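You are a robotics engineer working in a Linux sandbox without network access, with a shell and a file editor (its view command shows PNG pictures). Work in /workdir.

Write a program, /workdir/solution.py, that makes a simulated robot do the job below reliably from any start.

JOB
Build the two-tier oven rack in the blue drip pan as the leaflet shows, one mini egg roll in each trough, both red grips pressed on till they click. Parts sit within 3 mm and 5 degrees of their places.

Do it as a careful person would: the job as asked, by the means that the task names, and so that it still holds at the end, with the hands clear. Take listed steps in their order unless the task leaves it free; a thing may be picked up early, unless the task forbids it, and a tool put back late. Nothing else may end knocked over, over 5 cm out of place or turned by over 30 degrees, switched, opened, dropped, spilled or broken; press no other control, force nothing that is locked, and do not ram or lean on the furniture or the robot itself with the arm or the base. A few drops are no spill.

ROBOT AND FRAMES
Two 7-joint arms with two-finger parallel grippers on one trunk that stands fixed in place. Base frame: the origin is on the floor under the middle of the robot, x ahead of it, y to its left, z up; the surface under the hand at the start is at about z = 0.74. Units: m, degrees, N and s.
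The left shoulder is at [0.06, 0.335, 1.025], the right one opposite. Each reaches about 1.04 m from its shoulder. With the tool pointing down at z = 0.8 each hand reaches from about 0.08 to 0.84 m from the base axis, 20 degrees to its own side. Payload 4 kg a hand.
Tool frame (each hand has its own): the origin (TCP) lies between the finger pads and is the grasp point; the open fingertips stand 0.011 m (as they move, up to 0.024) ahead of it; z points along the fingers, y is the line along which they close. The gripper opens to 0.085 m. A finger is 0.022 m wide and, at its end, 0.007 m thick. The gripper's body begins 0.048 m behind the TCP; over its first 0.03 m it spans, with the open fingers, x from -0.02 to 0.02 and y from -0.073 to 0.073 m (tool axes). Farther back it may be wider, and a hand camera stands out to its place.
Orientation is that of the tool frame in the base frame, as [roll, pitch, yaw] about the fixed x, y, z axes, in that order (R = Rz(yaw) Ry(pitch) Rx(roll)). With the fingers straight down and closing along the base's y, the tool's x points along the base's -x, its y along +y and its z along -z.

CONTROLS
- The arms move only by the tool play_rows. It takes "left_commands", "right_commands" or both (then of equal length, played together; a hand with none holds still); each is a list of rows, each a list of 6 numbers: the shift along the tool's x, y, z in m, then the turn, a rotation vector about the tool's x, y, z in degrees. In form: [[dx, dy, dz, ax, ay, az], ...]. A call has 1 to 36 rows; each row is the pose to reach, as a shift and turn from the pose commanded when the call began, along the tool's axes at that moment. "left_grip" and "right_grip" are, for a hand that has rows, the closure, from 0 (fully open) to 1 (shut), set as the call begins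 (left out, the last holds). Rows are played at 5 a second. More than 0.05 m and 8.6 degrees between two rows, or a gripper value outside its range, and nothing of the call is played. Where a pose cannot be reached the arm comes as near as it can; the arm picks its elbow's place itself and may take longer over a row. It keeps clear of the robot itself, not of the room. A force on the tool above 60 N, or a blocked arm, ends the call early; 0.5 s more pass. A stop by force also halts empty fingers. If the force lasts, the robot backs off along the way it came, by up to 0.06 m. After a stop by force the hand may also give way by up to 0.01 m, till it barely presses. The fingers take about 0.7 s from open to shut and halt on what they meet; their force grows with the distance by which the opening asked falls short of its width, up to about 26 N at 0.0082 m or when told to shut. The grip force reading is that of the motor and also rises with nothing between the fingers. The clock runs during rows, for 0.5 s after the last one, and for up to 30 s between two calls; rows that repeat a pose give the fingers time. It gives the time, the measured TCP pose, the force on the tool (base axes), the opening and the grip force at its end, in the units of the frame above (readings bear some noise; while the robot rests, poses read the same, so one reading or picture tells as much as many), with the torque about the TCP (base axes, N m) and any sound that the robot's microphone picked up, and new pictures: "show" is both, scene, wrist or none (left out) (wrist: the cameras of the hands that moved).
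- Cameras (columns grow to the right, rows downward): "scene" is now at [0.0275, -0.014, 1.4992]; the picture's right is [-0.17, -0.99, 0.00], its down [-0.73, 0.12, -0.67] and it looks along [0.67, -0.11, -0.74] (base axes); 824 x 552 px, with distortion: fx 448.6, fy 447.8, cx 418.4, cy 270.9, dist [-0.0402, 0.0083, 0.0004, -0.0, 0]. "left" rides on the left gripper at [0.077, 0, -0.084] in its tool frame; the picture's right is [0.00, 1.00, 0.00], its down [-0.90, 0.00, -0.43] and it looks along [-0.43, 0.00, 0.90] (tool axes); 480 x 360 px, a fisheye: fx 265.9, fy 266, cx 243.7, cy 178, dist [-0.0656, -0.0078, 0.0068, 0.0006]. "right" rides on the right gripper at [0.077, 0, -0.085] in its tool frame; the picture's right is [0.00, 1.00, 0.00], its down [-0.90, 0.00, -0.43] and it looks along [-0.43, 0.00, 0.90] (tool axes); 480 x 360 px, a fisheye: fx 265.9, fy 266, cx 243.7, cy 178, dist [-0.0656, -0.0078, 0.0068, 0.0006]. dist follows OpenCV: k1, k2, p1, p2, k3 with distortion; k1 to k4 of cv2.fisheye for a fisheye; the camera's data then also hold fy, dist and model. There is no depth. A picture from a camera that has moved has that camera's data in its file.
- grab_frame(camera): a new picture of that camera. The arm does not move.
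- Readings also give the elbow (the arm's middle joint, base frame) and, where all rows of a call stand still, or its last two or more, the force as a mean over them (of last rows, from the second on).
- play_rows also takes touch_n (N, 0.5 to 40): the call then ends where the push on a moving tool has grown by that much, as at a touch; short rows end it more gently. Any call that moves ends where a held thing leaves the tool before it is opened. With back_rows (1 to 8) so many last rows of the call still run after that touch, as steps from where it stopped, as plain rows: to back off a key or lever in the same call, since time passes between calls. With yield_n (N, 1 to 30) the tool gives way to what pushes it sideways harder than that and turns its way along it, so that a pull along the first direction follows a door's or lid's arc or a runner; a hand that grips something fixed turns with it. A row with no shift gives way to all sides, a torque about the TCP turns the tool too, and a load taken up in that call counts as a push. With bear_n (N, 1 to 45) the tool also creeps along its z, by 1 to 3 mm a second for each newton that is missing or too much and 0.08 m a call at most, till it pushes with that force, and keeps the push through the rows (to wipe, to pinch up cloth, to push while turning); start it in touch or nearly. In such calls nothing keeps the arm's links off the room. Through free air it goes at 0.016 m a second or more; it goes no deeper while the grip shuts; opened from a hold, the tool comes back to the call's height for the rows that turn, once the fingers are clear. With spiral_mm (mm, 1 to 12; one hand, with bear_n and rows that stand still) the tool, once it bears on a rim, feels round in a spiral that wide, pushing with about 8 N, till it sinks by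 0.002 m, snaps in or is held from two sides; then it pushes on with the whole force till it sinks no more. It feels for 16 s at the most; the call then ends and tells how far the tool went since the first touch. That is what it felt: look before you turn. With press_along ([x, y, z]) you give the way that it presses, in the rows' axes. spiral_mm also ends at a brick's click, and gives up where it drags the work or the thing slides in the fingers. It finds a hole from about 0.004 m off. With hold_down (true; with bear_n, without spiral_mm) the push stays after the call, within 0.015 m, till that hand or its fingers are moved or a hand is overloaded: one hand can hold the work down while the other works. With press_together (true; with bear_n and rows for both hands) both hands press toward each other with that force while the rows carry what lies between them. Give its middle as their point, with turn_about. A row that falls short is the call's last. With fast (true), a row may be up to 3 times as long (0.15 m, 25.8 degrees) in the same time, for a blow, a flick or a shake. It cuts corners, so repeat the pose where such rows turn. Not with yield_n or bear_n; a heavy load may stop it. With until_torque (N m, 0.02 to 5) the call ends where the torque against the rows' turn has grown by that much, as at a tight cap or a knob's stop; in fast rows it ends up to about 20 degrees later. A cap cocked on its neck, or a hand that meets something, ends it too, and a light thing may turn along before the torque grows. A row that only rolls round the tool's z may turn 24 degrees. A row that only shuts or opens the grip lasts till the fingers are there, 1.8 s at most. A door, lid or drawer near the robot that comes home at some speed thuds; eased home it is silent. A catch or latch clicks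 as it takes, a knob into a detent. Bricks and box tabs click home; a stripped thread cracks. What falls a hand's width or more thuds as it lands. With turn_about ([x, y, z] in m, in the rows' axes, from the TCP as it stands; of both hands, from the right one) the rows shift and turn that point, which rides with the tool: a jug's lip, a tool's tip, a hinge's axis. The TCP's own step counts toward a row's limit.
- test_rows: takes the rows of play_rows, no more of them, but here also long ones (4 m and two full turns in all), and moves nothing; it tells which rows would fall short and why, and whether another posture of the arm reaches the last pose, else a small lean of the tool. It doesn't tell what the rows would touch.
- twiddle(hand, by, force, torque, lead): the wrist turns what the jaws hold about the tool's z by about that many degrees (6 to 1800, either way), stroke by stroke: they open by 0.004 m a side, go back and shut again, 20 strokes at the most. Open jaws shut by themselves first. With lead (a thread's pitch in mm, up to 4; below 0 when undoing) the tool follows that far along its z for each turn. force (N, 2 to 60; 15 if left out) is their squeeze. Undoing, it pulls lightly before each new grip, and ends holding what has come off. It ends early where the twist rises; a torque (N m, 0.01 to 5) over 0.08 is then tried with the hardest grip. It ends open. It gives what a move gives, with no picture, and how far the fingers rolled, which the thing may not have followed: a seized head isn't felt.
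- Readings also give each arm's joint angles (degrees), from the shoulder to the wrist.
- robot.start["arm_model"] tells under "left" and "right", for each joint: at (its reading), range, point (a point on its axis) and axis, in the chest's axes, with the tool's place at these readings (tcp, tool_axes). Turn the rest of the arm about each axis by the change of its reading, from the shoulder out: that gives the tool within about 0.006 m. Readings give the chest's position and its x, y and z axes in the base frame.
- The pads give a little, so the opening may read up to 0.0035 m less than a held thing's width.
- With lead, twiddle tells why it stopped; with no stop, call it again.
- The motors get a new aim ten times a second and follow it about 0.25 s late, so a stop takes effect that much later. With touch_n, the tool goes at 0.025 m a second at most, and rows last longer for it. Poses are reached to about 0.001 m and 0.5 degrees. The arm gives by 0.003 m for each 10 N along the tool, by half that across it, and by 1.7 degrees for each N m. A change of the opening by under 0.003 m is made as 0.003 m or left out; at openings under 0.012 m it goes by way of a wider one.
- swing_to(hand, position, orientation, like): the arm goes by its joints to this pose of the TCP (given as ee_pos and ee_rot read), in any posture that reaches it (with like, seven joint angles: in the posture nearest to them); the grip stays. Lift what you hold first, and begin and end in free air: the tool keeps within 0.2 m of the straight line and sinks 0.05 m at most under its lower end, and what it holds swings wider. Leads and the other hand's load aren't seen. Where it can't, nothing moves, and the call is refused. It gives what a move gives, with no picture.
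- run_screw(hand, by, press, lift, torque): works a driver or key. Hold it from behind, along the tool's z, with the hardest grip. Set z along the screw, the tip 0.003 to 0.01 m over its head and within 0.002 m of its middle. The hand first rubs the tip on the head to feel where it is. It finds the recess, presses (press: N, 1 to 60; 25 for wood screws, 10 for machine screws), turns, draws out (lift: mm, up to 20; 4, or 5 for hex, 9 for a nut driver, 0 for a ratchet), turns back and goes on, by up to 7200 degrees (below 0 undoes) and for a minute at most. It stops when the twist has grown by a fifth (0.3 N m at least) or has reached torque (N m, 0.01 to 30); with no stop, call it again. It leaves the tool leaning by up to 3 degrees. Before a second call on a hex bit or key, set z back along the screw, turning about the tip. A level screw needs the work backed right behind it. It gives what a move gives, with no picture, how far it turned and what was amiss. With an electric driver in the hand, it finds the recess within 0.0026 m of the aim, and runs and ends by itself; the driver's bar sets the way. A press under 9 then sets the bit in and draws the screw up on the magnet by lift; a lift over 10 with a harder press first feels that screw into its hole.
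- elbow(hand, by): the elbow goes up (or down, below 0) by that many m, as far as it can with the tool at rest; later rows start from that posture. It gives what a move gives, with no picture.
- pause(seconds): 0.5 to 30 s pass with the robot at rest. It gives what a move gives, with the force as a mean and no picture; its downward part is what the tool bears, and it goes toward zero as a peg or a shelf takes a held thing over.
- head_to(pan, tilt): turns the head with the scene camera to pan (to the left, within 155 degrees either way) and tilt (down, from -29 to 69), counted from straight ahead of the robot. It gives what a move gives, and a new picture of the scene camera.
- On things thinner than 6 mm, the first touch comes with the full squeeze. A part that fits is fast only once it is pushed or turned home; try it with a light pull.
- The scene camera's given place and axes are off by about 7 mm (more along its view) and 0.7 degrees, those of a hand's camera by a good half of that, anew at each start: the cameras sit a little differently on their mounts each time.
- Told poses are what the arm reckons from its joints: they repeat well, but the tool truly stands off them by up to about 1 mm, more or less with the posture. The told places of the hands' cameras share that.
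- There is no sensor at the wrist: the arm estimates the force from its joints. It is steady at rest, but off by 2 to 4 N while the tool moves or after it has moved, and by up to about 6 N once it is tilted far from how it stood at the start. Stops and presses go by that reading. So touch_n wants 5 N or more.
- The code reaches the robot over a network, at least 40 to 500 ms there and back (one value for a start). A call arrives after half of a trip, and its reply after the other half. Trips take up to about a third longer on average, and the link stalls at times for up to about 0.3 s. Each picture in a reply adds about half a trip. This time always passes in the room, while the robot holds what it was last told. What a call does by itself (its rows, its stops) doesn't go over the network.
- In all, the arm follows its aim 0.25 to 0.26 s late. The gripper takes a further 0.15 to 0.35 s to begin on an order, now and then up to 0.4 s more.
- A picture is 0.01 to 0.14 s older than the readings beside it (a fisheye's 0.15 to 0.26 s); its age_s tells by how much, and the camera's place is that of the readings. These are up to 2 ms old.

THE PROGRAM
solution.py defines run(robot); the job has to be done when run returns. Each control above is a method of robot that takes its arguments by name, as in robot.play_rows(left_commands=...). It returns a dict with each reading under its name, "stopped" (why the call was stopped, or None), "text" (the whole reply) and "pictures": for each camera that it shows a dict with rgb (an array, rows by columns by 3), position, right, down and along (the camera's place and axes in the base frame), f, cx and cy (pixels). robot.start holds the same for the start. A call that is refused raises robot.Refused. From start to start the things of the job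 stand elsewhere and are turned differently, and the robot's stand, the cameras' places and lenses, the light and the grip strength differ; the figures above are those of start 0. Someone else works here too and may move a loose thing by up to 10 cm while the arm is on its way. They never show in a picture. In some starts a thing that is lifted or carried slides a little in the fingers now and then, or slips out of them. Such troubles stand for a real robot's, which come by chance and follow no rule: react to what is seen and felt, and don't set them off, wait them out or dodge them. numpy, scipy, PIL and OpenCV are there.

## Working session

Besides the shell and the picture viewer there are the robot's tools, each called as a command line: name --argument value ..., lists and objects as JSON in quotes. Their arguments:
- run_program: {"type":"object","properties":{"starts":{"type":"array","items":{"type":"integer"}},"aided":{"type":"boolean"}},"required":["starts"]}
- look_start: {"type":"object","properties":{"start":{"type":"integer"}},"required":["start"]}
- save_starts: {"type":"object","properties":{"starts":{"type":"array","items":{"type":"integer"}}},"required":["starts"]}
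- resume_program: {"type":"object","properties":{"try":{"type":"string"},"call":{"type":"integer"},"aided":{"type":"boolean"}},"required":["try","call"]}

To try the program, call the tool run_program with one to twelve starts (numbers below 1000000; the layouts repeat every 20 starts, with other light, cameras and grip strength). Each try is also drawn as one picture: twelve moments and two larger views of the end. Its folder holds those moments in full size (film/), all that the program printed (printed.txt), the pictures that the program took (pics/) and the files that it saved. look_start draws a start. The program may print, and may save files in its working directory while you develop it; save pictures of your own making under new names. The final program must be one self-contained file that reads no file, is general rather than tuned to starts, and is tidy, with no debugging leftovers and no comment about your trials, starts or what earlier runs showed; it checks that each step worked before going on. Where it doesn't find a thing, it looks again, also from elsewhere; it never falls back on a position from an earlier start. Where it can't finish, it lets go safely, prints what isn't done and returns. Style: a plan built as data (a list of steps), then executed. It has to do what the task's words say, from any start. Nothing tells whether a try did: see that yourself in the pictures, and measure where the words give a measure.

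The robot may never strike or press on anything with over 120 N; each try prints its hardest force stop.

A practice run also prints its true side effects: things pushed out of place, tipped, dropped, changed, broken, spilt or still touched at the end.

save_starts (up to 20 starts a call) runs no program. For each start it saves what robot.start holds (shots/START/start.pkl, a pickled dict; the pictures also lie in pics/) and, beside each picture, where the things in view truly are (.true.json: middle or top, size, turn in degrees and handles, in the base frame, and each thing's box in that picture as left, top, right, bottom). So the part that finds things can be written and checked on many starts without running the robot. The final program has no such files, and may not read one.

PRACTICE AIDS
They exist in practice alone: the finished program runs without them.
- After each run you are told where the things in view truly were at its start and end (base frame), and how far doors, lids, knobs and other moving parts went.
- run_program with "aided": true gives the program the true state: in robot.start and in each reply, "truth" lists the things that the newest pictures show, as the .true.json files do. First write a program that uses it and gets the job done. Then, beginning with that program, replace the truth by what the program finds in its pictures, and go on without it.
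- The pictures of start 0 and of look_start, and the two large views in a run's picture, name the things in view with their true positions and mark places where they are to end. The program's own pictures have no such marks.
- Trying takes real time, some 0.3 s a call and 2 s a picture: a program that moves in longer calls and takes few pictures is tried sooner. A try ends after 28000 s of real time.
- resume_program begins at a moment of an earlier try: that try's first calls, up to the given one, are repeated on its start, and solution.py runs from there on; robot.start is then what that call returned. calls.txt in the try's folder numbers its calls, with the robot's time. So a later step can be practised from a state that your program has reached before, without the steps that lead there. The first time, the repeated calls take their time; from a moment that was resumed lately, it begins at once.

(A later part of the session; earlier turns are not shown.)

```bash
cd /workdir; wc -l src/*.py; cat src/d_arm.py
```

```text
   83 src/a_geometry.py
  198 src/b_shapes.py
  220 src/c_vision.py
  193 src/d_arm.py
  251 src/e_bench.py
  399 src/f_job.py
 1344 total
# ---------------------------------------------------------------- reach and clearance
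# A stance is [x, y, z, tilt about x, tilt about y, heading]: the camera's side of the hand faces heading.

SHOULDER = np.array([0.06, -0.335, 1.025])
UPPER_ARM, FOREARM, HAND = 0.421, 0.314, 0.309
EASY_HEADING = -155          # the middle of the last joint's travel
EASY_JOINTS = [0, 25, 0, 80, 0, 75, 0]
HOME = (0.47, -0.3, 1.02, 0, 0, -120)
DOWN = turned('y', 180)
CAMERA = np.array([0.077, 0, -0.085])
SIGHT = np.array([-0.31, 0, 0.95])   # a ray of the camera that passes well clear of the fingers


def stance_of(tool, heading=EASY_HEADING):
    quaternion = Rotation.from_matrix((tool @ DOWN)[:3, :3]).as_quat()
    heading = near_angle(2 * np.degrees(np.arctan2(*quaternion[2:])), heading)
    return np.r_[twist_of(tool @ DOWN @ turned('z', -heading))[:5], heading]


def tool_at(stance):
    return nudged(np.r_[stance[:5], 0]) @ turned('z', stance[5]) @ DOWN


def stances_between(corners, stride):
    stances = []
    for start, end in zip(corners, corners[1:]):
        count = int(max(norm((end - start)[:3]) / stride, (norm((end - start)[3:5]) + abs(end - start)[5]) / 7.5)) + 1
        stances += [*np.linspace(start, end, count + 1)[1:], end]
    return stances


def strain(tool):
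    """A cost that grows as this pose takes the arm's joints toward their ends; huge beyond them."""
    arm = tool[:3, 3] - HAND * tool[:3, 2] - SHOULDER
    span, overhead = norm(arm), norm(arm - UPPER_ARM * Z)
    if not 0.272 < span < 0.722:
        return 100 + beyond(span, 0.272, 0.722, 0.01)
    arm /= span
    along = (span ** 2 + FOREARM ** 2 - UPPER_ARM ** 2) / (2 * span * FOREARM)
    side = np.array([-arm[1], arm[0], 0]) / np.hypot(arm[0], arm[1])
    up = (Z - arm[2] * arm) / np.hypot(arm[0], arm[1])
    forearm, across = np.array([[along, -np.sqrt(1 - along ** 2)], [np.sqrt(1 - along ** 2), along]]) @ (arm, up)
    bend = np.degrees(np.arccos(np.clip(forearm @ tool[:3, 2], -1, 1)))
    roll = abs(np.degrees(np.arctan2(side @ tool[:3, 2], -across @ tool[:3, 2])))
    turn = near_angle(np.degrees(np.arctan2(-tool[0, 1], tool[1, 1])) - EASY_HEADING, 0)
    return (beyond(span, 0.33, 0.68, 0.03) + beyond(overhead, 0.35, np.inf, 0.04) + beyond(bend, 25, 100, 10)
            + beyond(roll, 0, 55, 20) + beyond(turn, -120, 130, 35)
            + 100 * (bend > 115 or roll > 95 or abs(turn) > 172))


@cache
def finger_points(gap):
    return np.vstack([np.linspace(piece[:4], piece[-4:], 5).reshape(-1, 3) for piece in finger_pieces(gap)])


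@cache
def blocks(shape):
    """Middles and half sizes of the boxes round a shape's pieces, and points spread over them."""
    low, high = (np.array([end(piece, axis=0) for piece in shape.solid]) for end in (np.min, np.max))
    points = np.array(list(product(*np.linspace(low.min(axis=0), high.max(axis=0), 5).T)))
    return (low + high) / 2, (high - low) / 2, points


def crowding(points, parts, margin):
    """A cost for each part that these points come nearer to than margin."""
    cost = 0
    for part in parts:
        middles, halves, spread = blocks(part.shape)
        local = carried(inv(part.pose), points)
        local = local[((local > spread[0] - margin) & (local < spread[-1] + margin)).all(axis=1)]
        if len(local):
            out = abs(local[:, None] - middles) - halves + part.shape.rounding
            gap = (norm(np.maximum(out, 0), axis=2) + np.minimum(out.max(axis=2), 0)).min() - part.shape.rounding
            cost += min(beyond(gap, margin, np.inf, margin / 2), 30)
    return cost


# ---------------------------------------------------------------- the arm

class Arm:
    def __init__(self, robot):
        self.robot, self.reading = robot, robot.start
        picture = robot.start['pictures']['right']
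        axes = Rotation.from_matrix(np.c_[picture['right'], picture['down'], picture['along']])
        self.lens = Lens(inv(self.tool) @ nudged(np.r_[picture['position'], axes.as_rotvec(degrees=True)]))
        self.aim, self.heard, self.fell_short = self.tool, '', False

    def pose_of(self, side):
        return moved(self.reading[side + '_ee_pos']) @ turned('xyz', self.reading[side + '_ee_rot'])

    @property
    def tool(self):
        return self.pose_of('right')

    @property
    def stance(self):
        return stance_of(self.aim, EASY_HEADING + self.reading['right_joint angles'][6])

    @property
    def gap(self):
        return self.reading['right_finger_gap']

    @property
    def squeeze(self):
        return self.reading['right_gripper_force']

    @property
    def cramped(self):
        """Whether the arm has drifted into a posture in which its joints run out."""
        joints = self.reading['right_joint angles']
        return self.fell_short or abs(joints[0]) > 150 or joints[1] < -10 or joints[5] < 0

    def play(self, rows, side='right', **options):
        """Plays the rows and tells whether a touch ended them."""
        try:
            self.reading = self.robot.play_rows(**{side + '_commands': np.array(rows, float).tolist()}, **options)
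        except self.robot.Refused as refusal:
            raise Trouble(f'a move was refused: {refusal}')
        self.heard += ''.join(line for line in self.reading['text'].splitlines() if line.startswith('heard'))
        stopped = self.reading['stopped']
        if side == 'right':
            self.aim = self.aim @ nudged(rows[-1])
        if stopped or not close(self.aim, self.tool, 0.0015, 0.8):
            self.aim = self.tool
        if stopped and 'spiral_mm' not in options and 'as much as was asked' not in stopped:
            raise Trouble(stopped)
        return bool(stopped)

    def follow(self, corners, stride=0.04, **options):
        """Goes through these stances in straight stretches; tells whether a touch stopped it."""
        tools = [tool_at(stance) for stance in stances_between([self.stance, *corners], stride)]
        while tools:
            rows = [twist_of(inv(self.aim) @ tool) for tool in tools[:36]]
            rows = list(takewhile(lambda row: norm(row[3:]) < 165, rows))
            if self.play(rows, **options):
                return True
            reached, tools = tools[len(rows) - 1], tools[len(rows):]
            if tools and not close(self.aim, reached, 0.005, 1):
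                self.settle(reached)
        return False

    def glide(self, *tools, **options):
        return self.follow([stance_of(tool, self.stance[5]) for tool in tools], **options)

    def settle(self, tool, stride=0.04):
        """Goes straight to this pose, and makes up for what it falls short."""
        for _ in range(3):
            if not close(self.aim, tool, 0.0002, 0.1):
                self.glide(tool, stride=stride)
        if not close(self.tool, tool, 0.004, 3):
            self.fell_short = True
            raise Trouble('the arm did not get there')

    def swing(self, side, tool):
        """Swings to this pose by the joints, into the posture that leaves them the most room."""
        angles = Rotation.from_matrix(tool[:3, :3]).as_euler('xyz', degrees=True)
        with suppress(self.robot.Refused):
            self.reading = self.robot.swing_to(hand=side, position=tool[:3, 3].tolist(), orientation=angles.tolist(),
                                               like=EASY_JOINTS)
        self.aim = self.tool

    def go_home(self):
        self.fell_short = False
        self.glide(raised(self.aim, max(0, HOME[2] - self.aim[2, 3])))
        self.swing('right', tool_at(HOME))

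    def touch(self, *tools, force, stride=0.002):
        return self.glide(*tools, stride=stride, touch_n=force)

    def bear(self, force, rows, **options):
        """Pushes straight down with this force."""
        self.play(np.zeros((rows, 6)), bear_n=force, press_along=(-self.tool[2, :3]).tolist(), **options)

    def open_to(self, gap):
        self.play(np.zeros((1, 6)), right_grip=closure(gap))

    def look(self):
        self.play(np.zeros((1, 6)), show='wrist')
        return View(self.reading['pictures']['right'], self.tool, self.gap, self.lens)

    def park_left(self, place):
        """Takes the left hand level out of the right one's way."""
        tool = self.pose_of('left')
        shift = tool[:3, :3].T @ np.r_[place - tool[:2, 3], 0]
        self.play(np.linspace(np.zeros(6), np.r_[shift, 0, 0, 0], int(norm(shift) / 0.04) + 2)[1:], side='left')
        if norm(self.pose_of('left')[:2, 3] - place) > 0.08:
            raise Trouble('the left hand is in the way')


def closure(gap):
    return float(np.clip(1 - gap / 0.0852, 0, 1))
```

```bash
cd /workdir; cat src/e_bench.py
```

```text
# ---------------------------------------------------------------- what the robot knows of the table

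def obstacle(xs, ys, zs, rounding=0.001):
    return Shape('obstacle', 0, None, [box(xs, ys, zs)], [], rounding=rounding)


TRUNK = Part(obstacle((-200, 130), (-200, 200), (0, 1700), 0.05), np.eye(4))
TABLE_TOP = Part(obstacle((0, 1200), (-1000, 1000), (-100, 0)), moved(TABLE * Z))
LEAFLET = obstacle((0, 200), (-330, 330), (0, 310))
SUPPORTS = {ROLL: obstacle((-72, 72), (-38, 38), (-17, -5)), LEG: obstacle((-25, 25), (-25, 25), (-43, -23), 0.008)}

SURVEYS = [[(-0.1, 0.3, -90), (-0.1, 0.1, -90), (-0.12, -0.1, -90), (-0.03, -0.3, -90), (-0.15, -0.15, -180),
            (-0.1, 0.2, -180)],
           [(-0.05, 0.38, -210), (-0.2, 0.05, -150), (0, 0, -180), (-0.2, -0.35, -150), (0.1, -0.33, -150)]
           ]                             # from the pan's middle, and heading
CALIBRATION = [(-60, 15, 0.3), (-60, -10, 0.19), (-150, 30, 0.2), (-150, -20, 0.24), (-240, -10, 0.19),
               (-240, 15, 0.3)]          # heading, lean and distance
ALL_ROUND = [(-60, 10), (-120, 35), (-180, 0), (-240, 15)]   # heading and lean
PERCHES = (-0.002, 0.01, 0.022, 0.036, 0.08, 0.1)            # how far above its rest a fallen part may lie
FALLEN = np.array([0.01, 0.01, 0.01, 12, 12, 10])


def lying(shift, turn):
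    """The slack of a part whose height and level are set by what it rests on."""
    return np.array([shift, shift, 0, 0, 0, turn])


def convincing(found):
    return found.share > 0.6 and found.witnesses > 0


def overlap(part, other):
    """Whether the part would take up room that the other one has."""
    middle = carried(part.pose, np.vstack(part.shape.solid)).mean(axis=0, keepdims=True)
    if PAN in (part.shape, other.shape):
        return False
    if part.shape in FRAMES and other.shape in FRAMES:
        return norm(part.place - other.place) < 0.02
    if part.shape in FRAMES or other.shape in FRAMES and part.looks is not LEG:
        return False
    return norm(part.place - other.place) < 0.014 or crowding(middle, [other], 0.006) > 1


def facing(pose, direction):
    """Of a part's two like ends, the pose with its x axis toward direction."""
    return pose if pose[:3, 0] @ direction >= 0 else pose @ turned('z', 180)


def wood_gains(views):
    """Colour gains that bring the table top to the colour WOOD."""
    r, g, b = np.vstack([view.picture['rgb'][~view.blind] for view in views]).T.astype(float)
    wood = (r > g) & (g > 1.15 * b) & (r > 1.6 * b) & (r > 60)
    return WOOD / np.median([r[wood], g[wood], b[wood]], axis=1)


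class Bench:
    """The parts as last seen, and the moves and looks that keep clear of them."""

    def __init__(self, robot):
        self.arm = Arm(robot)
        self.parts, self.fixtures = [], [TRUNK]
        self.held = self.in_hand = None
        self.middle = np.array([0.58, -0.18, TABLE])
        self.as_laid_out = True
        self.lost_at = {}
        self.mirages = []        # where a part seemed to be but did not show from close by

    def one(self, shape):
        return next(part for part in self.parts if part.shape is shape)

    def loose(self, shape):
        return [part for part in self.parts if part.shape is shape and not part.base and part is not self.held]

    def missing(self, shape):
        return shape.count - sum(part.shape is shape for part in self.parts)

    def others(self, *skipped):
        return [part for part in self.parts + self.fixtures if part not in (self.held, *skipped)]

    def bulk(self, gap):
        """Points that stand for the hand and its load, in the tool's frame."""
        load = [carried(self.in_hand, blocks(self.held.shape)[2])] if self.held else []
        return np.vstack([finger_points(round(gap, 3)), BODY, *load])

    def travel(self, tool, gap=None):
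        """Goes up, across and down to this pose, as low as is clear, and round the front if need be."""
        if self.arm.cramped:
            self.arm.go_home()
        start, end = self.arm.stance, stance_of(tool)
        points, others = self.bulk(max(self.arm.gap, gap or 0)), [*self.others(), TABLE_TOP]
        best, lowest = (np.inf, None), max(start[2], end[2])
        for height, detour in product(lowest + np.arange(0, 0.2, 0.015), (0, 1)):
            cost = 15 * (height - lowest) + 0.4 * detour
            if cost > best[0]:
                continue
            across = [np.r_[stance[:2], height, stance[3:]] for stance in (start, end)]
            if detour:
                across[1:1] = [np.r_[self.middle[0] - 0.03, stance[1:]] for stance in across]
            tools = [tool_at(stance) for stance in stances_between([across[0], *across], 0.025)]
            cost += sum(crowding(carried(t, points), others, 0.016) + 3 * (strain(t) > 100) for t in tools)
            best = min(best, (cost, across), key=itemgetter(0))
        self.arm.follow([*best[1], end], **({'right_grip': closure(gap)} if gap else {}))
        self.arm.settle(tool)

    def look(self):
        view = self.arm.look()
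        if self.held:
            self.held.pose = view.tool @ self.in_hand
            view.blind |= view.cover(self.held.shape.solid, self.held.pose, 5)
        return view

    def look_as(self, wish, point, distance):
        """Looks at a point from the side that suits wish(heading, lean, sight), as reach and room allow."""
        def option(angles):
            turn = turned('ZY', angles) @ DOWN
            tool = moved(point - carried(turn, CAMERA + distance * SIGHT)) @ turn
            near = crowding(carried(tool, self.bulk(self.arm.gap)), [*self.others(), TABLE_TOP], 0.02)
            return wish(*angles, turn[:3, :3] @ SIGHT) + strain(tool) + near, tool

        cost, tool = min(map(option, product(range(-300, 1, 15), range(-30, 51, 10))), key=itemgetter(0))
        if cost < 100:
            self.travel(tool)
        return self.look()

    def look_at(self, point, distance, heading, lean=15):
        return self.look_as(lambda h, l, _: ((h - heading) / 40) ** 2 + ((l - lean) / 25) ** 2, point, distance)

    def look_round(self, point, distance):
        return [self.look_at(point, distance, heading, lean) for heading, lean in ALL_ROUND]

    def covers(self, part):
        return [other for other in self.parts if other not in (part, self.held)
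                and other.place[2] > part.place[2] - 0.002 and norm(other.place - part.place) < 0.25]

    def seen(self, part, views, slack):
        """Corrects the part's pose from the views, if it shows there."""
        found = match(views, part.looks, part.pose, slack, self.covers(part))
        if convincing(found):
            self.shift(part, found.pose)
        return convincing(found)

    def shift(self, part, pose):
        """Gives the part a new pose; what is built on it goes along."""
        for other in self.parts:
            if other.base is part:
                self.shift(other, pose @ inv(part.pose) @ other.pose)
        part.pose = pose

    def relocate(self, part, view, slack):
        """Corrects the part's pose from the view or from another one; where it doesn't show, it is lost."""
        if self.seen(part, [view], slack):
            return
        if self.seen(part, [self.look_at(part.place, 0.24, self.arm.stance[5] + 30)], slack):
            self.travel(view.tool)
            return
        if part.base or part.shape is PAN:
            self.follow_pan()
        else:
            self.lose(part)
        raise Trouble(f'the {part.shape.name} is not where it was')

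    def lose(self, part):
        self.parts.remove(part)
        self.lost_at[part.shape] = np.r_[part.place[:2], TABLE]

    def vacant(self, part):
        return not any(overlap(part, other) for other in self.others(*self.fixtures))

    def sightings(self, shape, views):
        """Every match of the shape that several views bear out."""
        rests, lifts, slack = shape.rests, (0,), lying(0.01, 10)
        if not self.as_laid_out and shape is not PAN:
            rests, lifts, slack = [*rests, *shape.falls], PERCHES, FALLEN
        for rest, lift in product(rests, lifts):
            start = Part(shape, raised(rest, TABLE + lift))
            for pose in likely_poses(views, start.looks, start.pose, 3 * shape.count + 2):
                part = Part(shape, pose)
                if not self.vacant(part):
                    continue
                found = match(views, part.looks, pose, slack, [other for other in self.covers(part) if other.base])
                if found.share > 0.75 and found.witnesses > 1 and tone(views, part.looks, found.pose) > shape.tone:
                    yield found

    def search(self, shape, views):
        """Drops the loose parts of this shape that the views belie, and adds those that they show."""
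        def merit(found):
            return found.share - 0.2 * sum(norm(found.pose[:3, 3] - spot) < 0.015 for spot in self.mirages)

        for part in self.loose(shape):
            if sum(view.shows(part.place) for view in views) > 1 and not self.seen(part, views, lying(0.002, 2)):
                self.parts.remove(part)
        if self.missing(shape):
            for found in sorted(self.sightings(shape, views), key=merit, reverse=True):
                part = Part(shape, facing(found.pose, -Y) if shape in FRAMES else found.pose)
                if self.missing(shape) and self.vacant(part):
                    self.parts.append(part)

    def survey(self, shapes):
        """Looks the whole table over for these shapes, and once more from elsewhere if some are missing."""
        views = []
        for spots in SURVEYS:
            views += [self.look_at(self.middle + (x, y, 0), 0.36, heading) for x, y, heading in spots]
            self.arm.lens.gains = wood_gains(views)
            for shape in shapes:
                self.search(shape, views)
            if not any(map(self.missing, shapes)):
                return
        unseen = [shape.name for shape in shapes if not self.loose(shape)]
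        if unseen:
            raise Trouble('found no ' + ' and no '.join(unseen))

    def find(self, shape):
        """Looks for missing parts round the spot where one was lost, then everywhere; measures them from close by."""
        known = self.loose(shape)
        if shape in self.lost_at:
            self.search(shape, self.look_round(self.lost_at[shape], 0.33 if shape in FRAMES else 0.27))
        if self.missing(shape):
            self.survey([shape])
        for part in self.loose(shape):
            if part in known:
                continue
            views = self.look_round(part.place, 0.23 if shape in FRAMES else 0.17)
            if not self.seen(part, views, lying(0.01, 10) if shape is PAN else FALLEN):
                self.parts.remove(part)
                self.mirages.append(part.place)
        if not self.loose(shape):
            raise Trouble(f'found no {shape.name}')

    def follow_pan(self):
        """Finds the pan anew and takes what is built in it along."""
        pan = self.one(PAN)
        self.lose(pan)
        try:
            self.find(PAN)
            self.shift(pan, facing(self.one(PAN).pose, pan.pose[:3, 0]))
        finally:
            self.parts = [pan, *[part for part in self.parts if part.shape is not PAN]]

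    def calibrate(self):
        """Learns the camera's true place on the hand from views round the lower rack."""
        rack = self.one(LOWER)
        views = [self.look_at(rack.place + 0.02 * Z, distance, heading, lean)
                 for heading, lean, distance in CALIBRATION]
        found = match(views, LOWER, rack.pose, lying(0.01, 5), spans=(14, 10, 8, 6, 4, 3, 2, 2))
        if found.share < 0.85:
            raise Trouble('the views of the lower rack do not agree')
        self.arm.lens.mount = self.arm.lens.mount @ found.lens_offset
        self.arm.lens.slack = np.zeros(6)
        rack.pose = found.pose
```

```bash
cd /workdir; cat src/f_job.py
```

```text
# ---------------------------------------------------------------- choosing a grasp

STEEPEST = -0.49             # the tool's z points down by at least this much


@dataclass
class Move:
    """A grasp (the tool in the part's frame) and where it takes the part."""
    cost: float
    hold: Hold
    grasp: np.ndarray
    goal: np.ndarray


def grasps(pose, holds):
    """Every way to come at a part lying so from above: its hold and the tool's pose in the part's frame."""
    for hold, sign in product(holds, (1, -1)):
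        y = sign * pose[:3, :3] @ hold.axis
        if abs(y[2]) < 0.37:
            z = (y[2] * y - Z) / np.sqrt(1 - y[2] ** 2)
            frame = moved(hold.point)
            frame[:3, :3] = pose[:3, :3].T @ np.c_[np.cross(y, z), y, z]
            for lean in range(-50, 61, 5):
                yield hold, backed(frame @ turned('y', lean), fingertip(hold.width) - hold.depth)


def awkwardness(tool, shape, hold, others):
    """What it costs to have the hand at this pose, and just short of it."""
    if tool[2, 2] > STEEPEST:
        return np.inf
    cost = (np.degrees(np.arccos(-tool[2, 2].clip(-1, 1))) / 35) ** 2 + (tool[2, 1] / 0.25) ** 2
    cost += max(strain(tool), strain(backed(tool, shape.standoff)), strain(raised(tool, 0.09)))
    if cost < 100:
        cost += crowding(carried(tool, finger_points(hold.opening)), others, 0.01)
        cost += crowding(carried(tool, BODY), [*others, TABLE_TOP], 0.025)
    return cost


def above_floor(grasp, hold, shape, pose):
    """The grasp, drawn back till the fingertips clear what the part stands on at this pose."""
    reach = hold.opening / 2 + 0.007
    tips = np.array(list(product((-0.011, 0.011), (-reach, reach), (fingertip(hold.width),))))
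    tool = pose @ grasp
    short = Part(shape, pose).bottom + 0.002 - carried(tool, tips)[:, 2].min()
    return backed(grasp, max(0, short) / max(-tool[2, 2], 0.5))


# ---------------------------------------------------------------- handling

@dataclass(frozen=True)
class Step:
    words: str
    action: str
    shape: Shape = None
    base: Shape = None
    offset: tuple = None     # where the part belongs in the base's frame, in mm

    @property
    def local(self):
        return moved(np.array(self.offset) * MM)


@dataclass
class Fit:
    """How a shape goes home."""
    action: str
    yaws: tuple              # the turns on its base that are all right
    entry: float             # how far above its place it first meets the base
    hover: float             # how far above its place it waits for a last look
    within: tuple            # how near its place it has to be seen afterward, in m and degrees


FITS = {LOWER: Fit('rest', (0, 180), 0.015, 0.11, (0.0015, 1.2)),
        ROLL: Fit('lay', (90,), 0.012, 0.06, (0.0022, 4)),
        LEG: Fit('plug', tuple(range(0, 360, 10)), 0.014, 0.045, (0.003, 5)),
        UPPER: Fit('rest', (0, 180), 0.014, 0.04, (0.003, 2)),
        GRIP: Fit('click', (0, 180), 0.016, 0.04, (0.003, 5))}
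DITHER = [(0, 0), (0, 0), (1.5, 0), (-1.5, 0), (0, 1.5), (0, -1.5), (2, 2), (-2, -2), (2, -2), (-2, 2)]
IN_HAND_SLACK = np.array([0.003, 0.0003, 0.003, 0.3, 4, 0.3])
WEDGE_GAP = 0.0254           # asked for from shut, it leaves the jaws a millimetre narrower than a roll


def in_place(part, goal):
    """Whether the part sits at its goal, either way round."""
    distance, angle = FITS[part.shape].within
    axis = 2 if part.shape is LEG else 0
    return (norm(part.place - goal[:3, 3]) < distance
            and abs(part.pose[:3, axis] @ goal[:3, axis]) > np.cos(np.radians(angle)))


class Builder(Bench):
    def __init__(self, robot):
        super().__init__(robot)
        self.done = {}           # each finished step and its part
        self.vacated = None      # where the racks lay
        self.move = self.origin = self.local = None
        self.miss = np.zeros(3)  # how far from its aim the lower rack has come to lie

    def best_move(self, part, pose, goals, holds):
        """The least awkward grasp that takes the part from pose to one of the goals."""
        shape, others = part.shape, self.others(part)
        beside = [other for other in others if other.shape is not SUPPORTS.get(shape)]
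        starts = []
        for hold, grasp in grasps(pose, holds):
            if min((goal @ grasp)[2, 2] for goal in (goals[0], goals[-1])) < STEEPEST:
                grasp = above_floor(grasp, hold, shape, pose)
                starts.append((awkwardness(pose @ grasp, shape, hold, beside), hold, grasp))
        best = Move(np.inf, None, None, None)
        for cost, hold, grasp in sorted(starts, key=itemgetter(0)):
            if cost >= min(best.cost, 100):
                break
            for goal in goals:
                total = cost + awkwardness(goal @ grasp, shape, hold, others)
                if total < best.cost:
                    best = Move(total, hold, above_floor(grasp, hold, shape, goal), goal)
        return best

    def take(self, part, move, base=None):
        """Has a last look at the part, grasps it and lifts it clear; base is what it is to be built on."""
        shape, hold = part.shape, move.hold
        if move.cost > 40:
            raise Trouble(f'the {shape.name} cannot be reached')
        if shape is ROLL:
            self.arm.open_to(0)
        self.travel(backed(part.pose @ move.grasp, shape.standoff), WEDGE_GAP if shape is ROLL else hold.opening)
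        self.relocate(part, self.look(), lying(0.006, 5))
        tool = part.pose @ move.grasp
        self.arm.settle(raised(tool, 0.024) if shape is ROLL else backed(tool, 0.035))
        if not self.unmoved(part):
            raise Trouble(f'the {shape.name} has moved')
        if not (self.wedge(tool) if shape is ROLL else self.pinch(tool)) or not self.gripping(hold):
            self.let_go(hold.opening, shape.standoff)
            raise Trouble(f'the fingers did not close on the {shape.name}')
        self.held, self.move, self.origin = part, move, part.pose
        self.local = inv(base.pose) @ move.goal if base else None
        self.in_hand = moved((inv(self.arm.tool) @ tool)[:3, 3] * (1, 0, 1)) @ inv(move.grasp)
        self.arm.glide(raised(self.arm.aim, 0.035), stride=0.007)

    def unmoved(self, part):
        found = match([self.look()], part.looks, part.pose, lying(0.002, 2), self.covers(part))
        return convincing(found) and close(found.pose, part.pose, 0.003, 4)

    def come_in(self, tool, force, stride):
        """Tells whether the fingers get to their place without meeting something."""
        self.arm.touch(tool, force=force, stride=stride)
        return apart(self.arm.tool, tool)[0] < 0.003

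    def wedge(self, tool):
        """Slides the set jaws down over a roll, which holds it without a dent."""
        return self.come_in(tool, 14, 0.002)

    def pinch(self, tool):
        there = self.come_in(tool, 8, 0.005)
        if there:
            self.arm.open_to(0)
        return there

    def gripping(self, hold):
        return abs(self.arm.gap - hold.width + 0.001) < 0.004

    def let_go(self, gap, distance):
        if self.held:
            self.held.pose = self.arm.tool @ self.in_hand
        self.held = None
        self.arm.open_to(gap)
        self.arm.settle(backed(self.arm.tool, distance))

    def still_held(self, view):
        """Tells whether the part is still in the hand, and corrects its pose there."""
        part, hold = self.held, self.move.hold
        view = View(view.picture, view.tool, view.gap, view.lens)
        if not self.gripping(hold) or part.shape is ROLL and tone([view], ROLL, part.pose) < ROLL.tone:
            self.held = None
            self.lose(part)
            return False
        if part.shape is not LEG:
            found = match([view], part.looks, part.pose, IN_HAND_SLACK,
                          pivot=view.tool @ moved((fingertip(hold.width) - 0.008) * Z))
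            if convincing(found) and part.shape is not ROLL:
                part.pose, self.in_hand = found.pose, inv(view.tool) @ found.pose
        return True

    def tool_for(self, goal):
        return goal @ inv(self.in_hand)

    def short_of(self, goal):
        return (self.arm.tool @ self.in_hand)[2, 3] - goal[2, 3]

    def lower(self, goal, entry, force):
        """Lowers the part on to its place till it touches; tells how far above the place it stopped."""
        tool = self.tool_for(goal)
        self.arm.settle(raised(tool, entry + 0.007))
        for _ in range(2):
            self.arm.touch(raised(tool, -0.003), force=force)
            if self.short_of(goal) < 0.003:
                break
        return self.short_of(goal)

    def lay(self, goal, entry):
        tool = self.tool_for(goal)
        self.arm.settle(raised(tool, entry + 0.015), stride=0.015)
        self.arm.touch(raised(tool, 0.001), force=6, stride=0.004)
        return self.short_of(goal) < 0.005

    def rest(self, goal, entry):
        return self.lower(goal, entry, 7) < 0.003

    def plug(self, goal, entry):
        if self.lower(goal, entry, 8) > 0.007:
            self.arm.bear(8, 3, spiral_mm=6)
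        return self.short_of(goal) < 0.007

    def click(self, goal, entry):
        self.arm.heard = ''
        if self.lower(goal, entry, 7) > 0.007:
            return False
        for force in (17, 23, 30):
            self.arm.bear(force, 10)
            if 'snap' in self.arm.heard or 'click' in self.arm.heard:
                return True
        return False

    def seat(self, base, local):
        """Brings the held part to its place on the base, aiming anew after each miss."""
        shape = self.held.shape
        fit = FITS[shape]
        self.travel(raised(self.tool_for(base.pose @ local), fit.hover))
        for aside in DITHER:
            view = self.look()
            if not self.still_held(view):
                raise Trouble(f'the {shape.name} has slipped out of the hand')
            self.relocate(base, view, lying(0.002, 1))
            goal = base.pose @ moved(np.r_[aside, 0] * MM) @ local
            if getattr(self, fit.action)(goal, fit.entry):
                return
            self.arm.glide(raised(self.arm.tool, fit.hover - self.short_of(goal)), stride=0.01)
        self.set_down(self.origin)
        raise Trouble(f'the {shape.name} does not go into its place')

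    def set_down(self, goal):
        part = self.held
        self.travel(raised(self.tool_for(goal), 0.03))
        (self.lay if part.shape is ROLL else self.rest)(goal, 0.005)
        self.let_go(self.move.hold.opening, part.shape.standoff)
        part.pose = goal

    def stage_poses(self, rest):
        """Poses on the stretch of table that the two racks have left free."""
        spots = np.linspace(*self.vacated, 9)[1::2]
        return [moved([*spot, TABLE]) @ turned('z', yaw) @ rest for spot, yaw in product(spots, range(0, 360, 30))]

    def find_slot(self, grip):
        """Looks at one of the two faces where the grip's slot may be, and turns its pose to suit."""
        def wish(heading, lean, sight):
            return beyond(abs(sight @ grip.pose[:3, 2]), 0.62, 1, 0.05) + ((heading - self.arm.stance[5]) / 200) ** 2

        view = self.look_as(wish, grip.place, 0.17)
        self.relocate(grip, view, lying(0.006, 5))
        if (view.camera[:3, 3] - grip.place) @ grip.pose[:3, 2] > 0:
            grip.pose = grip.pose @ turned('y', 180)
        face = box(range(-2, 3), (-16, -15, 15, 16, *range(-9, 10, 3)), (-14,)).reshape(5, -1, 3)
        red = sample(view.picture['rgb'][..., 0].astype(np.float32),
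                     view.pixels(carried(inv(view.camera) @ grip.pose, face)))
        if (red[:, 4:].mean(axis=1) / red[:, :4].min(axis=1)).min() > 0.8:
            grip.pose = grip.pose @ turned('y', 180)

    def stand_up(self, grip):
        """Turns the grip over, a quarter turn at a time, till it stands on its slot."""
        for _ in range(6):
            self.find_slot(grip)
            if grip.pose[2, 2] > 0.9:
                return
            flat = abs(grip.pose[2, 2]) < 0.7 and abs(grip.pose[2, 0]) > 0.7
            rests = [GRIP.rests[1]] if flat else [GRIP.rests[0], GRIP.rests[0] @ turned('z', 180)]
            goals = [pose for rest in rests for pose in self.stage_poses(rest)]
            move = self.best_move(grip, grip.pose, goals, GRIP.holds[1:] if flat else GRIP.holds)
            if move.cost > 5.5 and flat:
                as_it_lies = GRIP.rests[0] @ turned('z', 180 * (grip.pose[2, 0] > 0))
                ready = min(self.stage_poses(as_it_lies), key=lambda pose: self.best_move(
                    grip, pose, [move.goal] if move.hold else goals, GRIP.holds[1:]).cost)
                if not close(ready, grip.pose, 0.02, 20):
                    move = self.best_move(grip, grip.pose, [ready], GRIP.holds)
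            self.take(grip, move)
            self.set_down(move.goal)
        raise Trouble('the red grip does not come to stand on its slot')

    def fetch(self, step):
        """Takes up a part for this step, first of all one that lies in the way, in the grasp that suits its place."""
        shape, base = step.shape, self.one(step.base)
        if self.missing(shape):
            self.find(shape)
        part = max(self.loose(shape), key=lambda part: (
            norm(part.place - base.place) < 0.12, -part.snags, norm(part.place - SHOULDER)))
        part.snags += 1
        if shape is GRIP:
            self.stand_up(part)
        goals = [base.pose @ step.local @ turned('z', yaw) for yaw in FITS[shape].yaws]
        poses = [part.pose, part.pose @ turned('x', 180)] if part.looks is LEG_LYING else [part.pose]
        moves = [self.best_move(part, pose, goals, shape.holds[:1] if shape is GRIP else shape.holds) for pose in poses]
        part.pose, move = min(zip(poses, moves), key=lambda option: option[1].cost)
        self.take(part, move, base)

    def prepare(self, _):
        """Finds the parts and learns the camera."""
        self.arm.park_left(np.array([0.35, 0.5]))
        self.arm.go_home()
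        self.parts, self.fixtures = [], [TRUNK]
        self.survey([PAN, LOWER])
        pan = self.one(PAN)
        self.middle = pan.place.copy()
        self.fixtures.append(Part(LEAFLET, moved(self.middle + 0.11 * X) @ turned('y', 25)))
        self.calibrate()
        self.relocate(pan, self.look_at(pan.place, 0.24, -90), lying(0.01, 5))
        self.survey([UPPER, ROLL, GRIP, LEG])
        self.fixtures += [Part(SUPPORTS[part.shape], part.pose) for part in self.parts if part.shape in SUPPORTS]
        self.vacated = [self.one(rack).place[:2] for rack in (LOWER, UPPER)]
        self.as_laid_out = False

    def build(self, step):
        """Takes one part to its place and makes sure that it sits there."""
        shape, base = step.shape, self.one(step.base)
        if self.held and self.still_held(self.look()) and self.local is None:
            self.set_down(self.move.goal)
        if not self.held:
            self.fetch(step)
        part = self.held
        self.seat(base, moved(-self.miss * (shape is LOWER)) @ self.local)
        self.let_go(self.move.hold.width + 0.007, shape.standoff)
        part.pose = base.pose @ self.local
        if shape is not GRIP:    # a grip has told by its click
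            self.check(part, base)
        if shape in FRAMES:
            part.pose = facing(part.pose, base.pose[:3, 0])
        part.base = base
        return part

    def check(self, part, base):
        view = self.look()
        self.relocate(base, view, lying(0.002, 1))
        self.relocate(part, view, lying(0.003, 3))
        if not in_place(part, base.pose @ self.local):
            off = (inv(base.pose) @ part.pose - self.local)[:3, 3]
            if part.shape is LOWER and norm(off) < 0.003:
                self.miss += off
            raise Trouble(f'the {part.shape.name} sits {norm(off) / MM:.1f} mm off its place, or askew')

    def inspect(self, step):
        """Looks a tier over; a roll or leg that no view shows in its place has its step done again."""
        base = self.one(step.base)
        doubts = {done: part for done, part in self.done.items()
                  if done.base is step.base and done.shape in (ROLL, LEG)}
        for heading in (-90, -170, -250):
            view = self.look_at(base.place + 0.02 * Z, 0.2, heading, 5)
            self.relocate(base, view, lying(0.002, 1))
            for done, part in list(doubts.items()):
                part.pose = goal = base.pose @ done.local @ turned('z', FITS[part.shape].yaws[0])
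                if self.seen(part, [view], lying(0.003, 3)) and in_place(part, goal):
                    del doubts[done]
            if not doubts:
                return
        for done, part in doubts.items():
            del self.done[done]
            self.lose(part)
        raise Trouble('out of place: ' + '; '.join(done.words for done in doubts))


# ---------------------------------------------------------------- the job

PLAN = [
    Step('find the parts', 'prepare'),
    Step('lower rack into the pan', 'build', LOWER, PAN, (0, 0, 4)),
    *[Step(f'egg roll into the lower trough at {x} mm', 'build', ROLL, LOWER, (x, 0, 25)) for x in (-66, -22, 22, 66)],
    *[Step(f'leg into the socket at {x}, {y} mm', 'build', LEG, LOWER, (x, y, 49)) for x, y in SOCKETS],
    Step('check the lower tier', 'inspect', base=LOWER),
    Step('upper rack on to the legs', 'build', UPPER, LOWER, (0, 0, 72)),
    *[Step(f'red grip on to the tab at {x} mm', 'build', GRIP, UPPER, (x, 0, 42)) for x in (-100, 100)],
    *[Step(f'egg roll into the upper trough at {x} mm', 'build', ROLL, UPPER, (x, 0, 25)) for x in (-66, 66, -22, 22)],
    Step('check the upper tier', 'inspect', base=UPPER),
]
TRIES = 6


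def run(robot):
    builder, failures = Builder(robot), Counter()
    while (pending := [step for step in PLAN if step not in builder.done]) and failures[pending[0]] < TRIES:
        step = pending[0]
        try:
            builder.done[step] = getattr(builder, step.action)(step)
            print('done:', step.words)
        except Trouble as trouble:
            failures[step] += 1
            print(f'{step.words}: {trouble}')
    with suppress(Trouble):
        if builder.held:
            builder.set_down(builder.origin)
    with suppress(Trouble):
        builder.travel(tool_at((0.42, -0.4, 1.0, 0, 0, -150)))
    if pending:
        print('not done:', '; '.join(step.words for step in pending))
```

```bash
cd /workdir; cat src/a_geometry.py src/b_shapes.py
```

```text
"""Builds the two-tier egg roll rack in its drip pan with the right arm and that hand's camera.

Parts are found by matching their outlines to the camera's pictures. Every step of PLAN looks at its
part, chooses a grasp that suits both ends of the move, seats the part by touch and looks at the result.
"""
from collections import Counter
from contextlib import suppress
from dataclasses import dataclass, replace
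from functools import cache
from itertools import product, takewhile
from operator import itemgetter

import cv2
import numpy as np
from numpy.linalg import inv, norm
from scipy.linalg import block_diag
from scipy.spatial.transform import Rotation

MM = 1e-3
TABLE = 0.74
X, Y, Z = np.eye(3)


class Trouble(Exception):
    """Something did not go as planned; the step starts over from a fresh look."""


# ---------------------------------------------------------------- poses (4 x 4 matrices)

def moved(offset):
    pose = np.eye(4)
    pose[:3, 3] = offset
    return pose


def turned(axes, degrees):
    pose = np.eye(4)
    pose[:3, :3] = Rotation.from_euler(axes, degrees, degrees=True).as_matrix()
    return pose


def nudged(twist):
    """The pose of a shift in m followed by a rotation vector in degrees."""
    pose = moved(twist[:3])
    pose[:3, :3] = Rotation.from_rotvec(twist[3:6], degrees=True).as_matrix()
    return pose


def twist_of(pose):
    return np.r_[pose[:3, 3], Rotation.from_matrix(pose[:3, :3]).as_rotvec(degrees=True)]


def carried(pose, points):
    return points @ pose[:3, :3].T + pose[:3, 3]


def raised(pose, height):
    return moved(height * Z) @ pose


def backed(tool, distance):
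    return tool @ moved(-distance * Z)


def apart(a, b):
    """Distance in m and angle in degrees between two poses."""
    twist = twist_of(inv(a) @ b)
    return norm(twist[:3]), norm(twist[3:])


def close(a, b, distance, angle):
    return all(np.less(apart(a, b), (distance, angle)))


def near_angle(angle, middle):
    return (angle - middle + 180) % 360 - 180 + middle


def beyond(value, low, high, scale):
    """A cost that is zero between low and high and reaches one at scale outside them."""
    return (np.maximum(0, np.maximum(low - value, value - high)) / scale) ** 2


# ---------------------------------------------------------------- shapes (convex pieces, given in mm)

def box(xs, ys, zs):
    return np.array(list(product(xs, ys, zs))) * MM


def rings(x, y, *levels):
    """Upright circles about (x, y), one for each (z, radius)."""
    angles = np.radians(np.arange(0, 360, 18))
    return np.array([(x + r * np.cos(a), y + r * np.sin(a), z) for z, r in levels for a in angles]) * MM


def rounded(half_x, half_y, radius, z):
    angles = np.radians([0, 22, 45, 68, 90])
    return np.array([(sx * (half_x - radius + radius * np.cos(a)), sy * (half_y - radius + radius * np.sin(a)), z)
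                     for sx, sy, a in product((1, -1), (1, -1), angles)]) * MM


def wire(corners, radius):
    """One piece for each straight stretch of a bent wire."""
    corners = np.array(corners, float)
    pieces = []
    for start, end in zip(corners, corners[1:]):
        section = Rotation.align_vectors([end - start], [Z])[0].apply(rings(0, 0, (0, radius))[::2])
        pieces.append(np.vstack([section + start * MM, section + end * MM]))
    return pieces


SOCKETS = [(100, 58), (-100, 58), (-100, -58), (100, -58)]


def rack_bars(levels, inner=0):
    sides = [box((-100, 100), (y - 1.6, y + 1.6), levels) for y in (-58, 58)]
    return sides + [box((x - 1.6, x + 1.6), (np.sign(y) * inner, y), levels) for x, y in SOCKETS]


def rack_wires(radius, low, high):
    xs = [-100, *range(-88, 89, 22), 100]
    return [piece for y in (-25, 25)
            for piece in wire([(x, y, low if x % 44 == 22 else high) for x in xs], radius)]


def rack_body():
    sockets = [rings(x, y, (0, 8.7), (25.5, 8.7)) for x, y in SOCKETS]
    return sockets + rack_bars((15, 23.3)) + rack_wires(1.6, 6.5, 22)


def rack_handles():
    loop = [(-15.6, 23), (-15.6, 40.6), (-12.6, 43.6), (12.6, 43.6), (15.6, 40.6), (15.6, 23)]
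    return [piece for x in (-100, 100) for piece in wire([(x, y, z) for y, z in loop], 1.6)]


def socket_rims():
    return [np.array([(x + r * np.cos(a), y + r * np.sin(a), 25.3) for r in (4.4, 8.7)
                      for a in np.radians(start + np.array([0, 20, 40]))]) * MM
            for x, y in SOCKETS for start in range(0, 360, 40)]


def rack_tabs(levels):
    return [box((x - 1.6, x + 1.6), (-12, 12), levels) for x in (-100, 100)]


def fingertip(gap):
    """How far the fingertips stand ahead of the TCP at this opening."""
    return 0.011 + 0.935 * (np.sqrt(0.05715 ** 2 - (gap / 2 - 0.0049) ** 2) - 0.04304)


def finger_pieces(gap):
    half, tip = gap / 2 / MM, fingertip(gap) / MM
    links = [[(11, 0, 7.5, tip), (11, 0, 7.5, tip - 38)],
             [(7, 6, 10, tip - 9), (7, 6, 14, tip - 42)],
             [(16, 1, 14, tip - 41), (20, 7 - half, 24 - half, -92)],
             [(14, 12, 31, tip - 45), (14, 12, 33, tip - 56), (14, 30 - half, 70 - half, -78)]]
    return [np.vstack([box((-x, x), (side * (half + inner), side * (half + outer)), (z,))
                       for x, inner, outer, z in link]) for side in (1, -1) for link in links]


PALM = box((-28, 28), (-40, 40), (-64, -90))
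BODY = np.vstack([PALM, rings(0, 0, *[(z, 46) for z in (-100, -130, -180, -240, -310)])[::2],
                  box((66, 88), (-13, 0, 13), (-80, -90)), box((76, 99), (-13, 0, 13), (-101, -112)),
                  box((65, 88), (-46, -23, 0, 23, 46), (-138, -178))])

# Each shade is high on its part and low on whatever the part may lie on.
WOOD = np.array([190.0, 148.0, 99.0])


def blueness(r, g, b):
    return b - r


def blackness(r, g, b):
    return np.minimum(np.minimum(r, g), b) - 1.5 * np.maximum(np.maximum(r, g), b)


def paleness(r, g, b):
    return -abs(r - b)


def greyness(r, g, b):
    return 2 * (b - 0.52 * r)


def redness(r, g, b):
    return r + b - 2 * g


def creaminess(r, g, b):
    return 3 * np.minimum(g - 0.78 * r, g - b)


@dataclass(frozen=True)
class Hold:
    """One way to take a part: the jaws close along axis, their tips depth past point."""
    axis: tuple
    width: float
    opening: float
    depth: float
    point: tuple = (0, 0, 0)


def round_about(axis, first, angles):
    return [tuple(turned(axis, angle)[:3, :3] @ first) for angle in angles]


@dataclass(frozen=True, eq=False)
class Shape:
    name: str
    count: int
    shade: callable
    solid: list              # pieces that fill the part
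    rests: list              # poses in which it may be laid out, above the table
    holds: list = ()
    falls: list = ()         # further poses in which it may lie after a fall
    faces: list = None       # pieces that show its shade, where the rest only mirrors the room
    contrast: float = 0.0    # how much a step in brightness, up or down, counts as its edge
    tone: float = -np.inf    # the least shade inside its outline, where others share that outline
    turns: bool = True       # whether its outline shows how it is turned
    rounding: float = 0.001
    standoff: float = 0.055  # how far the hand stays back to look at it


RACK_HOLDS = [Hold(tuple(Y), 0.054, 0.066, 0.014, (0, 0, 0.022))]
FLAT, ON_END = turned('y', 90), turned('x', 90)

PAN = Shape('drip pan', 1, blueness,
            [box((-115, 115), (y - 1, y + 1), (0, 17)) for y in (-73, 73)]
            + [box((x - 1, x + 1), (-73, 73), (0, 17)) for x in (-115, 115)], [np.eye(4)],
            faces=[np.vstack([rounded(115.7, 74, 12.5, 17), rounded(114.5, 72.8, 12, 1)])])
LOWER = Shape('lower rack', 1, blackness, rack_body() + rack_handles(), [np.eye(4)], RACK_HOLDS, standoff=0.11)
LOWER_ON_BLUE = replace(LOWER, shade=paleness, contrast=1.5,
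                        faces=socket_rims() + rack_bars((23,)) + rack_handles() + rack_wires(1.4, 6.8, 22.3))
UPPER = Shape('upper rack', 1, greyness, rack_body() + rack_tabs((23, 43)), [np.eye(4)], RACK_HOLDS, standoff=0.1,
              faces=[rings(x, y, (25.3, 8.9)) for x, y in SOCKETS] + rack_bars((22.8,), inner=12)
              + rack_wires(1.1, 7.3, 22.7) + rack_tabs((42.8,)))
ROLL = Shape('egg roll', 8, creaminess,
             [rings(0, 0, *[(side * z, r) for side in (1, -1)
                            for z, r in ((36, 12.9), (41.4, 11.2), (43.8, 7.4))])[:, ::-1]],
             [moved(0.017 * Z)],
             [Hold(axis, 0.025, 0.032, 0.007) for axis in round_about('x', Y, (-15, -11, -7, 7, 11, 15))],
             contrast=1.5, tone=0.035, rounding=0.012)
LEG = Shape('leg', 4, greyness, [rings(0, 0, (-23, 7.5), (23, 7.5)), rings(0, 0, (-37, 3.5), (37, 3.5))],
            [moved(0.043 * Z)],
            [Hold(axis, 0.015, 0.03, 0.01, (0, 0, 0.005)) for axis in round_about('z', Y, range(0, 180, 10))],
            falls=[moved(0.008 * Z) @ FLAT], faces=[rings(0, 0, (23, 7.5)), rings(0, 0, (36.5, 3))],
            turns=False, rounding=0.003)
LEG_LYING = replace(LEG, shade=paleness, contrast=1.0, faces=None, turns=True)
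GRIP = Shape('red grip', 2, redness,
             [np.vstack([rounded(4 + 4 * np.cos(a), 18 + 4 * np.cos(a), 4 * np.cos(a), side * (10 + 4 * np.sin(a)))
                         for side in (1, -1) for a in np.radians([0, 30, 60, 90])])],
             [moved(0.008 * Z) @ FLAT, moved(0.014 * Z), moved(0.022 * Z) @ ON_END],
             [Hold(tuple(X), 0.016, 0.03, 0.006), Hold(tuple(Y), 0.044, 0.056, 0.005),
              Hold(tuple(Z), 0.028, 0.04, 0.005)],
             rounding=0.004)
FRAMES = (PAN, LOWER, UPPER)


@dataclass(eq=False)
class Part:
    shape: Shape
    pose: np.ndarray
    base: 'Part' = None      # what it has been built on to
    snags: int = 0           # how often it has been tried

    @property
    def place(self):
        return self.pose[:3, 3]

    @property
    def looks(self):
        if self.shape is LEG and abs(self.pose[2, 2]) < 0.8:
            return LEG_LYING
        return LOWER_ON_BLUE if self.shape is LOWER and self.place[2] > TABLE + 0.002 else self.shape

    @property
    def bottom(self):
        return carried(self.pose, np.vstack(self.shape.solid))[:, 2].min()
```

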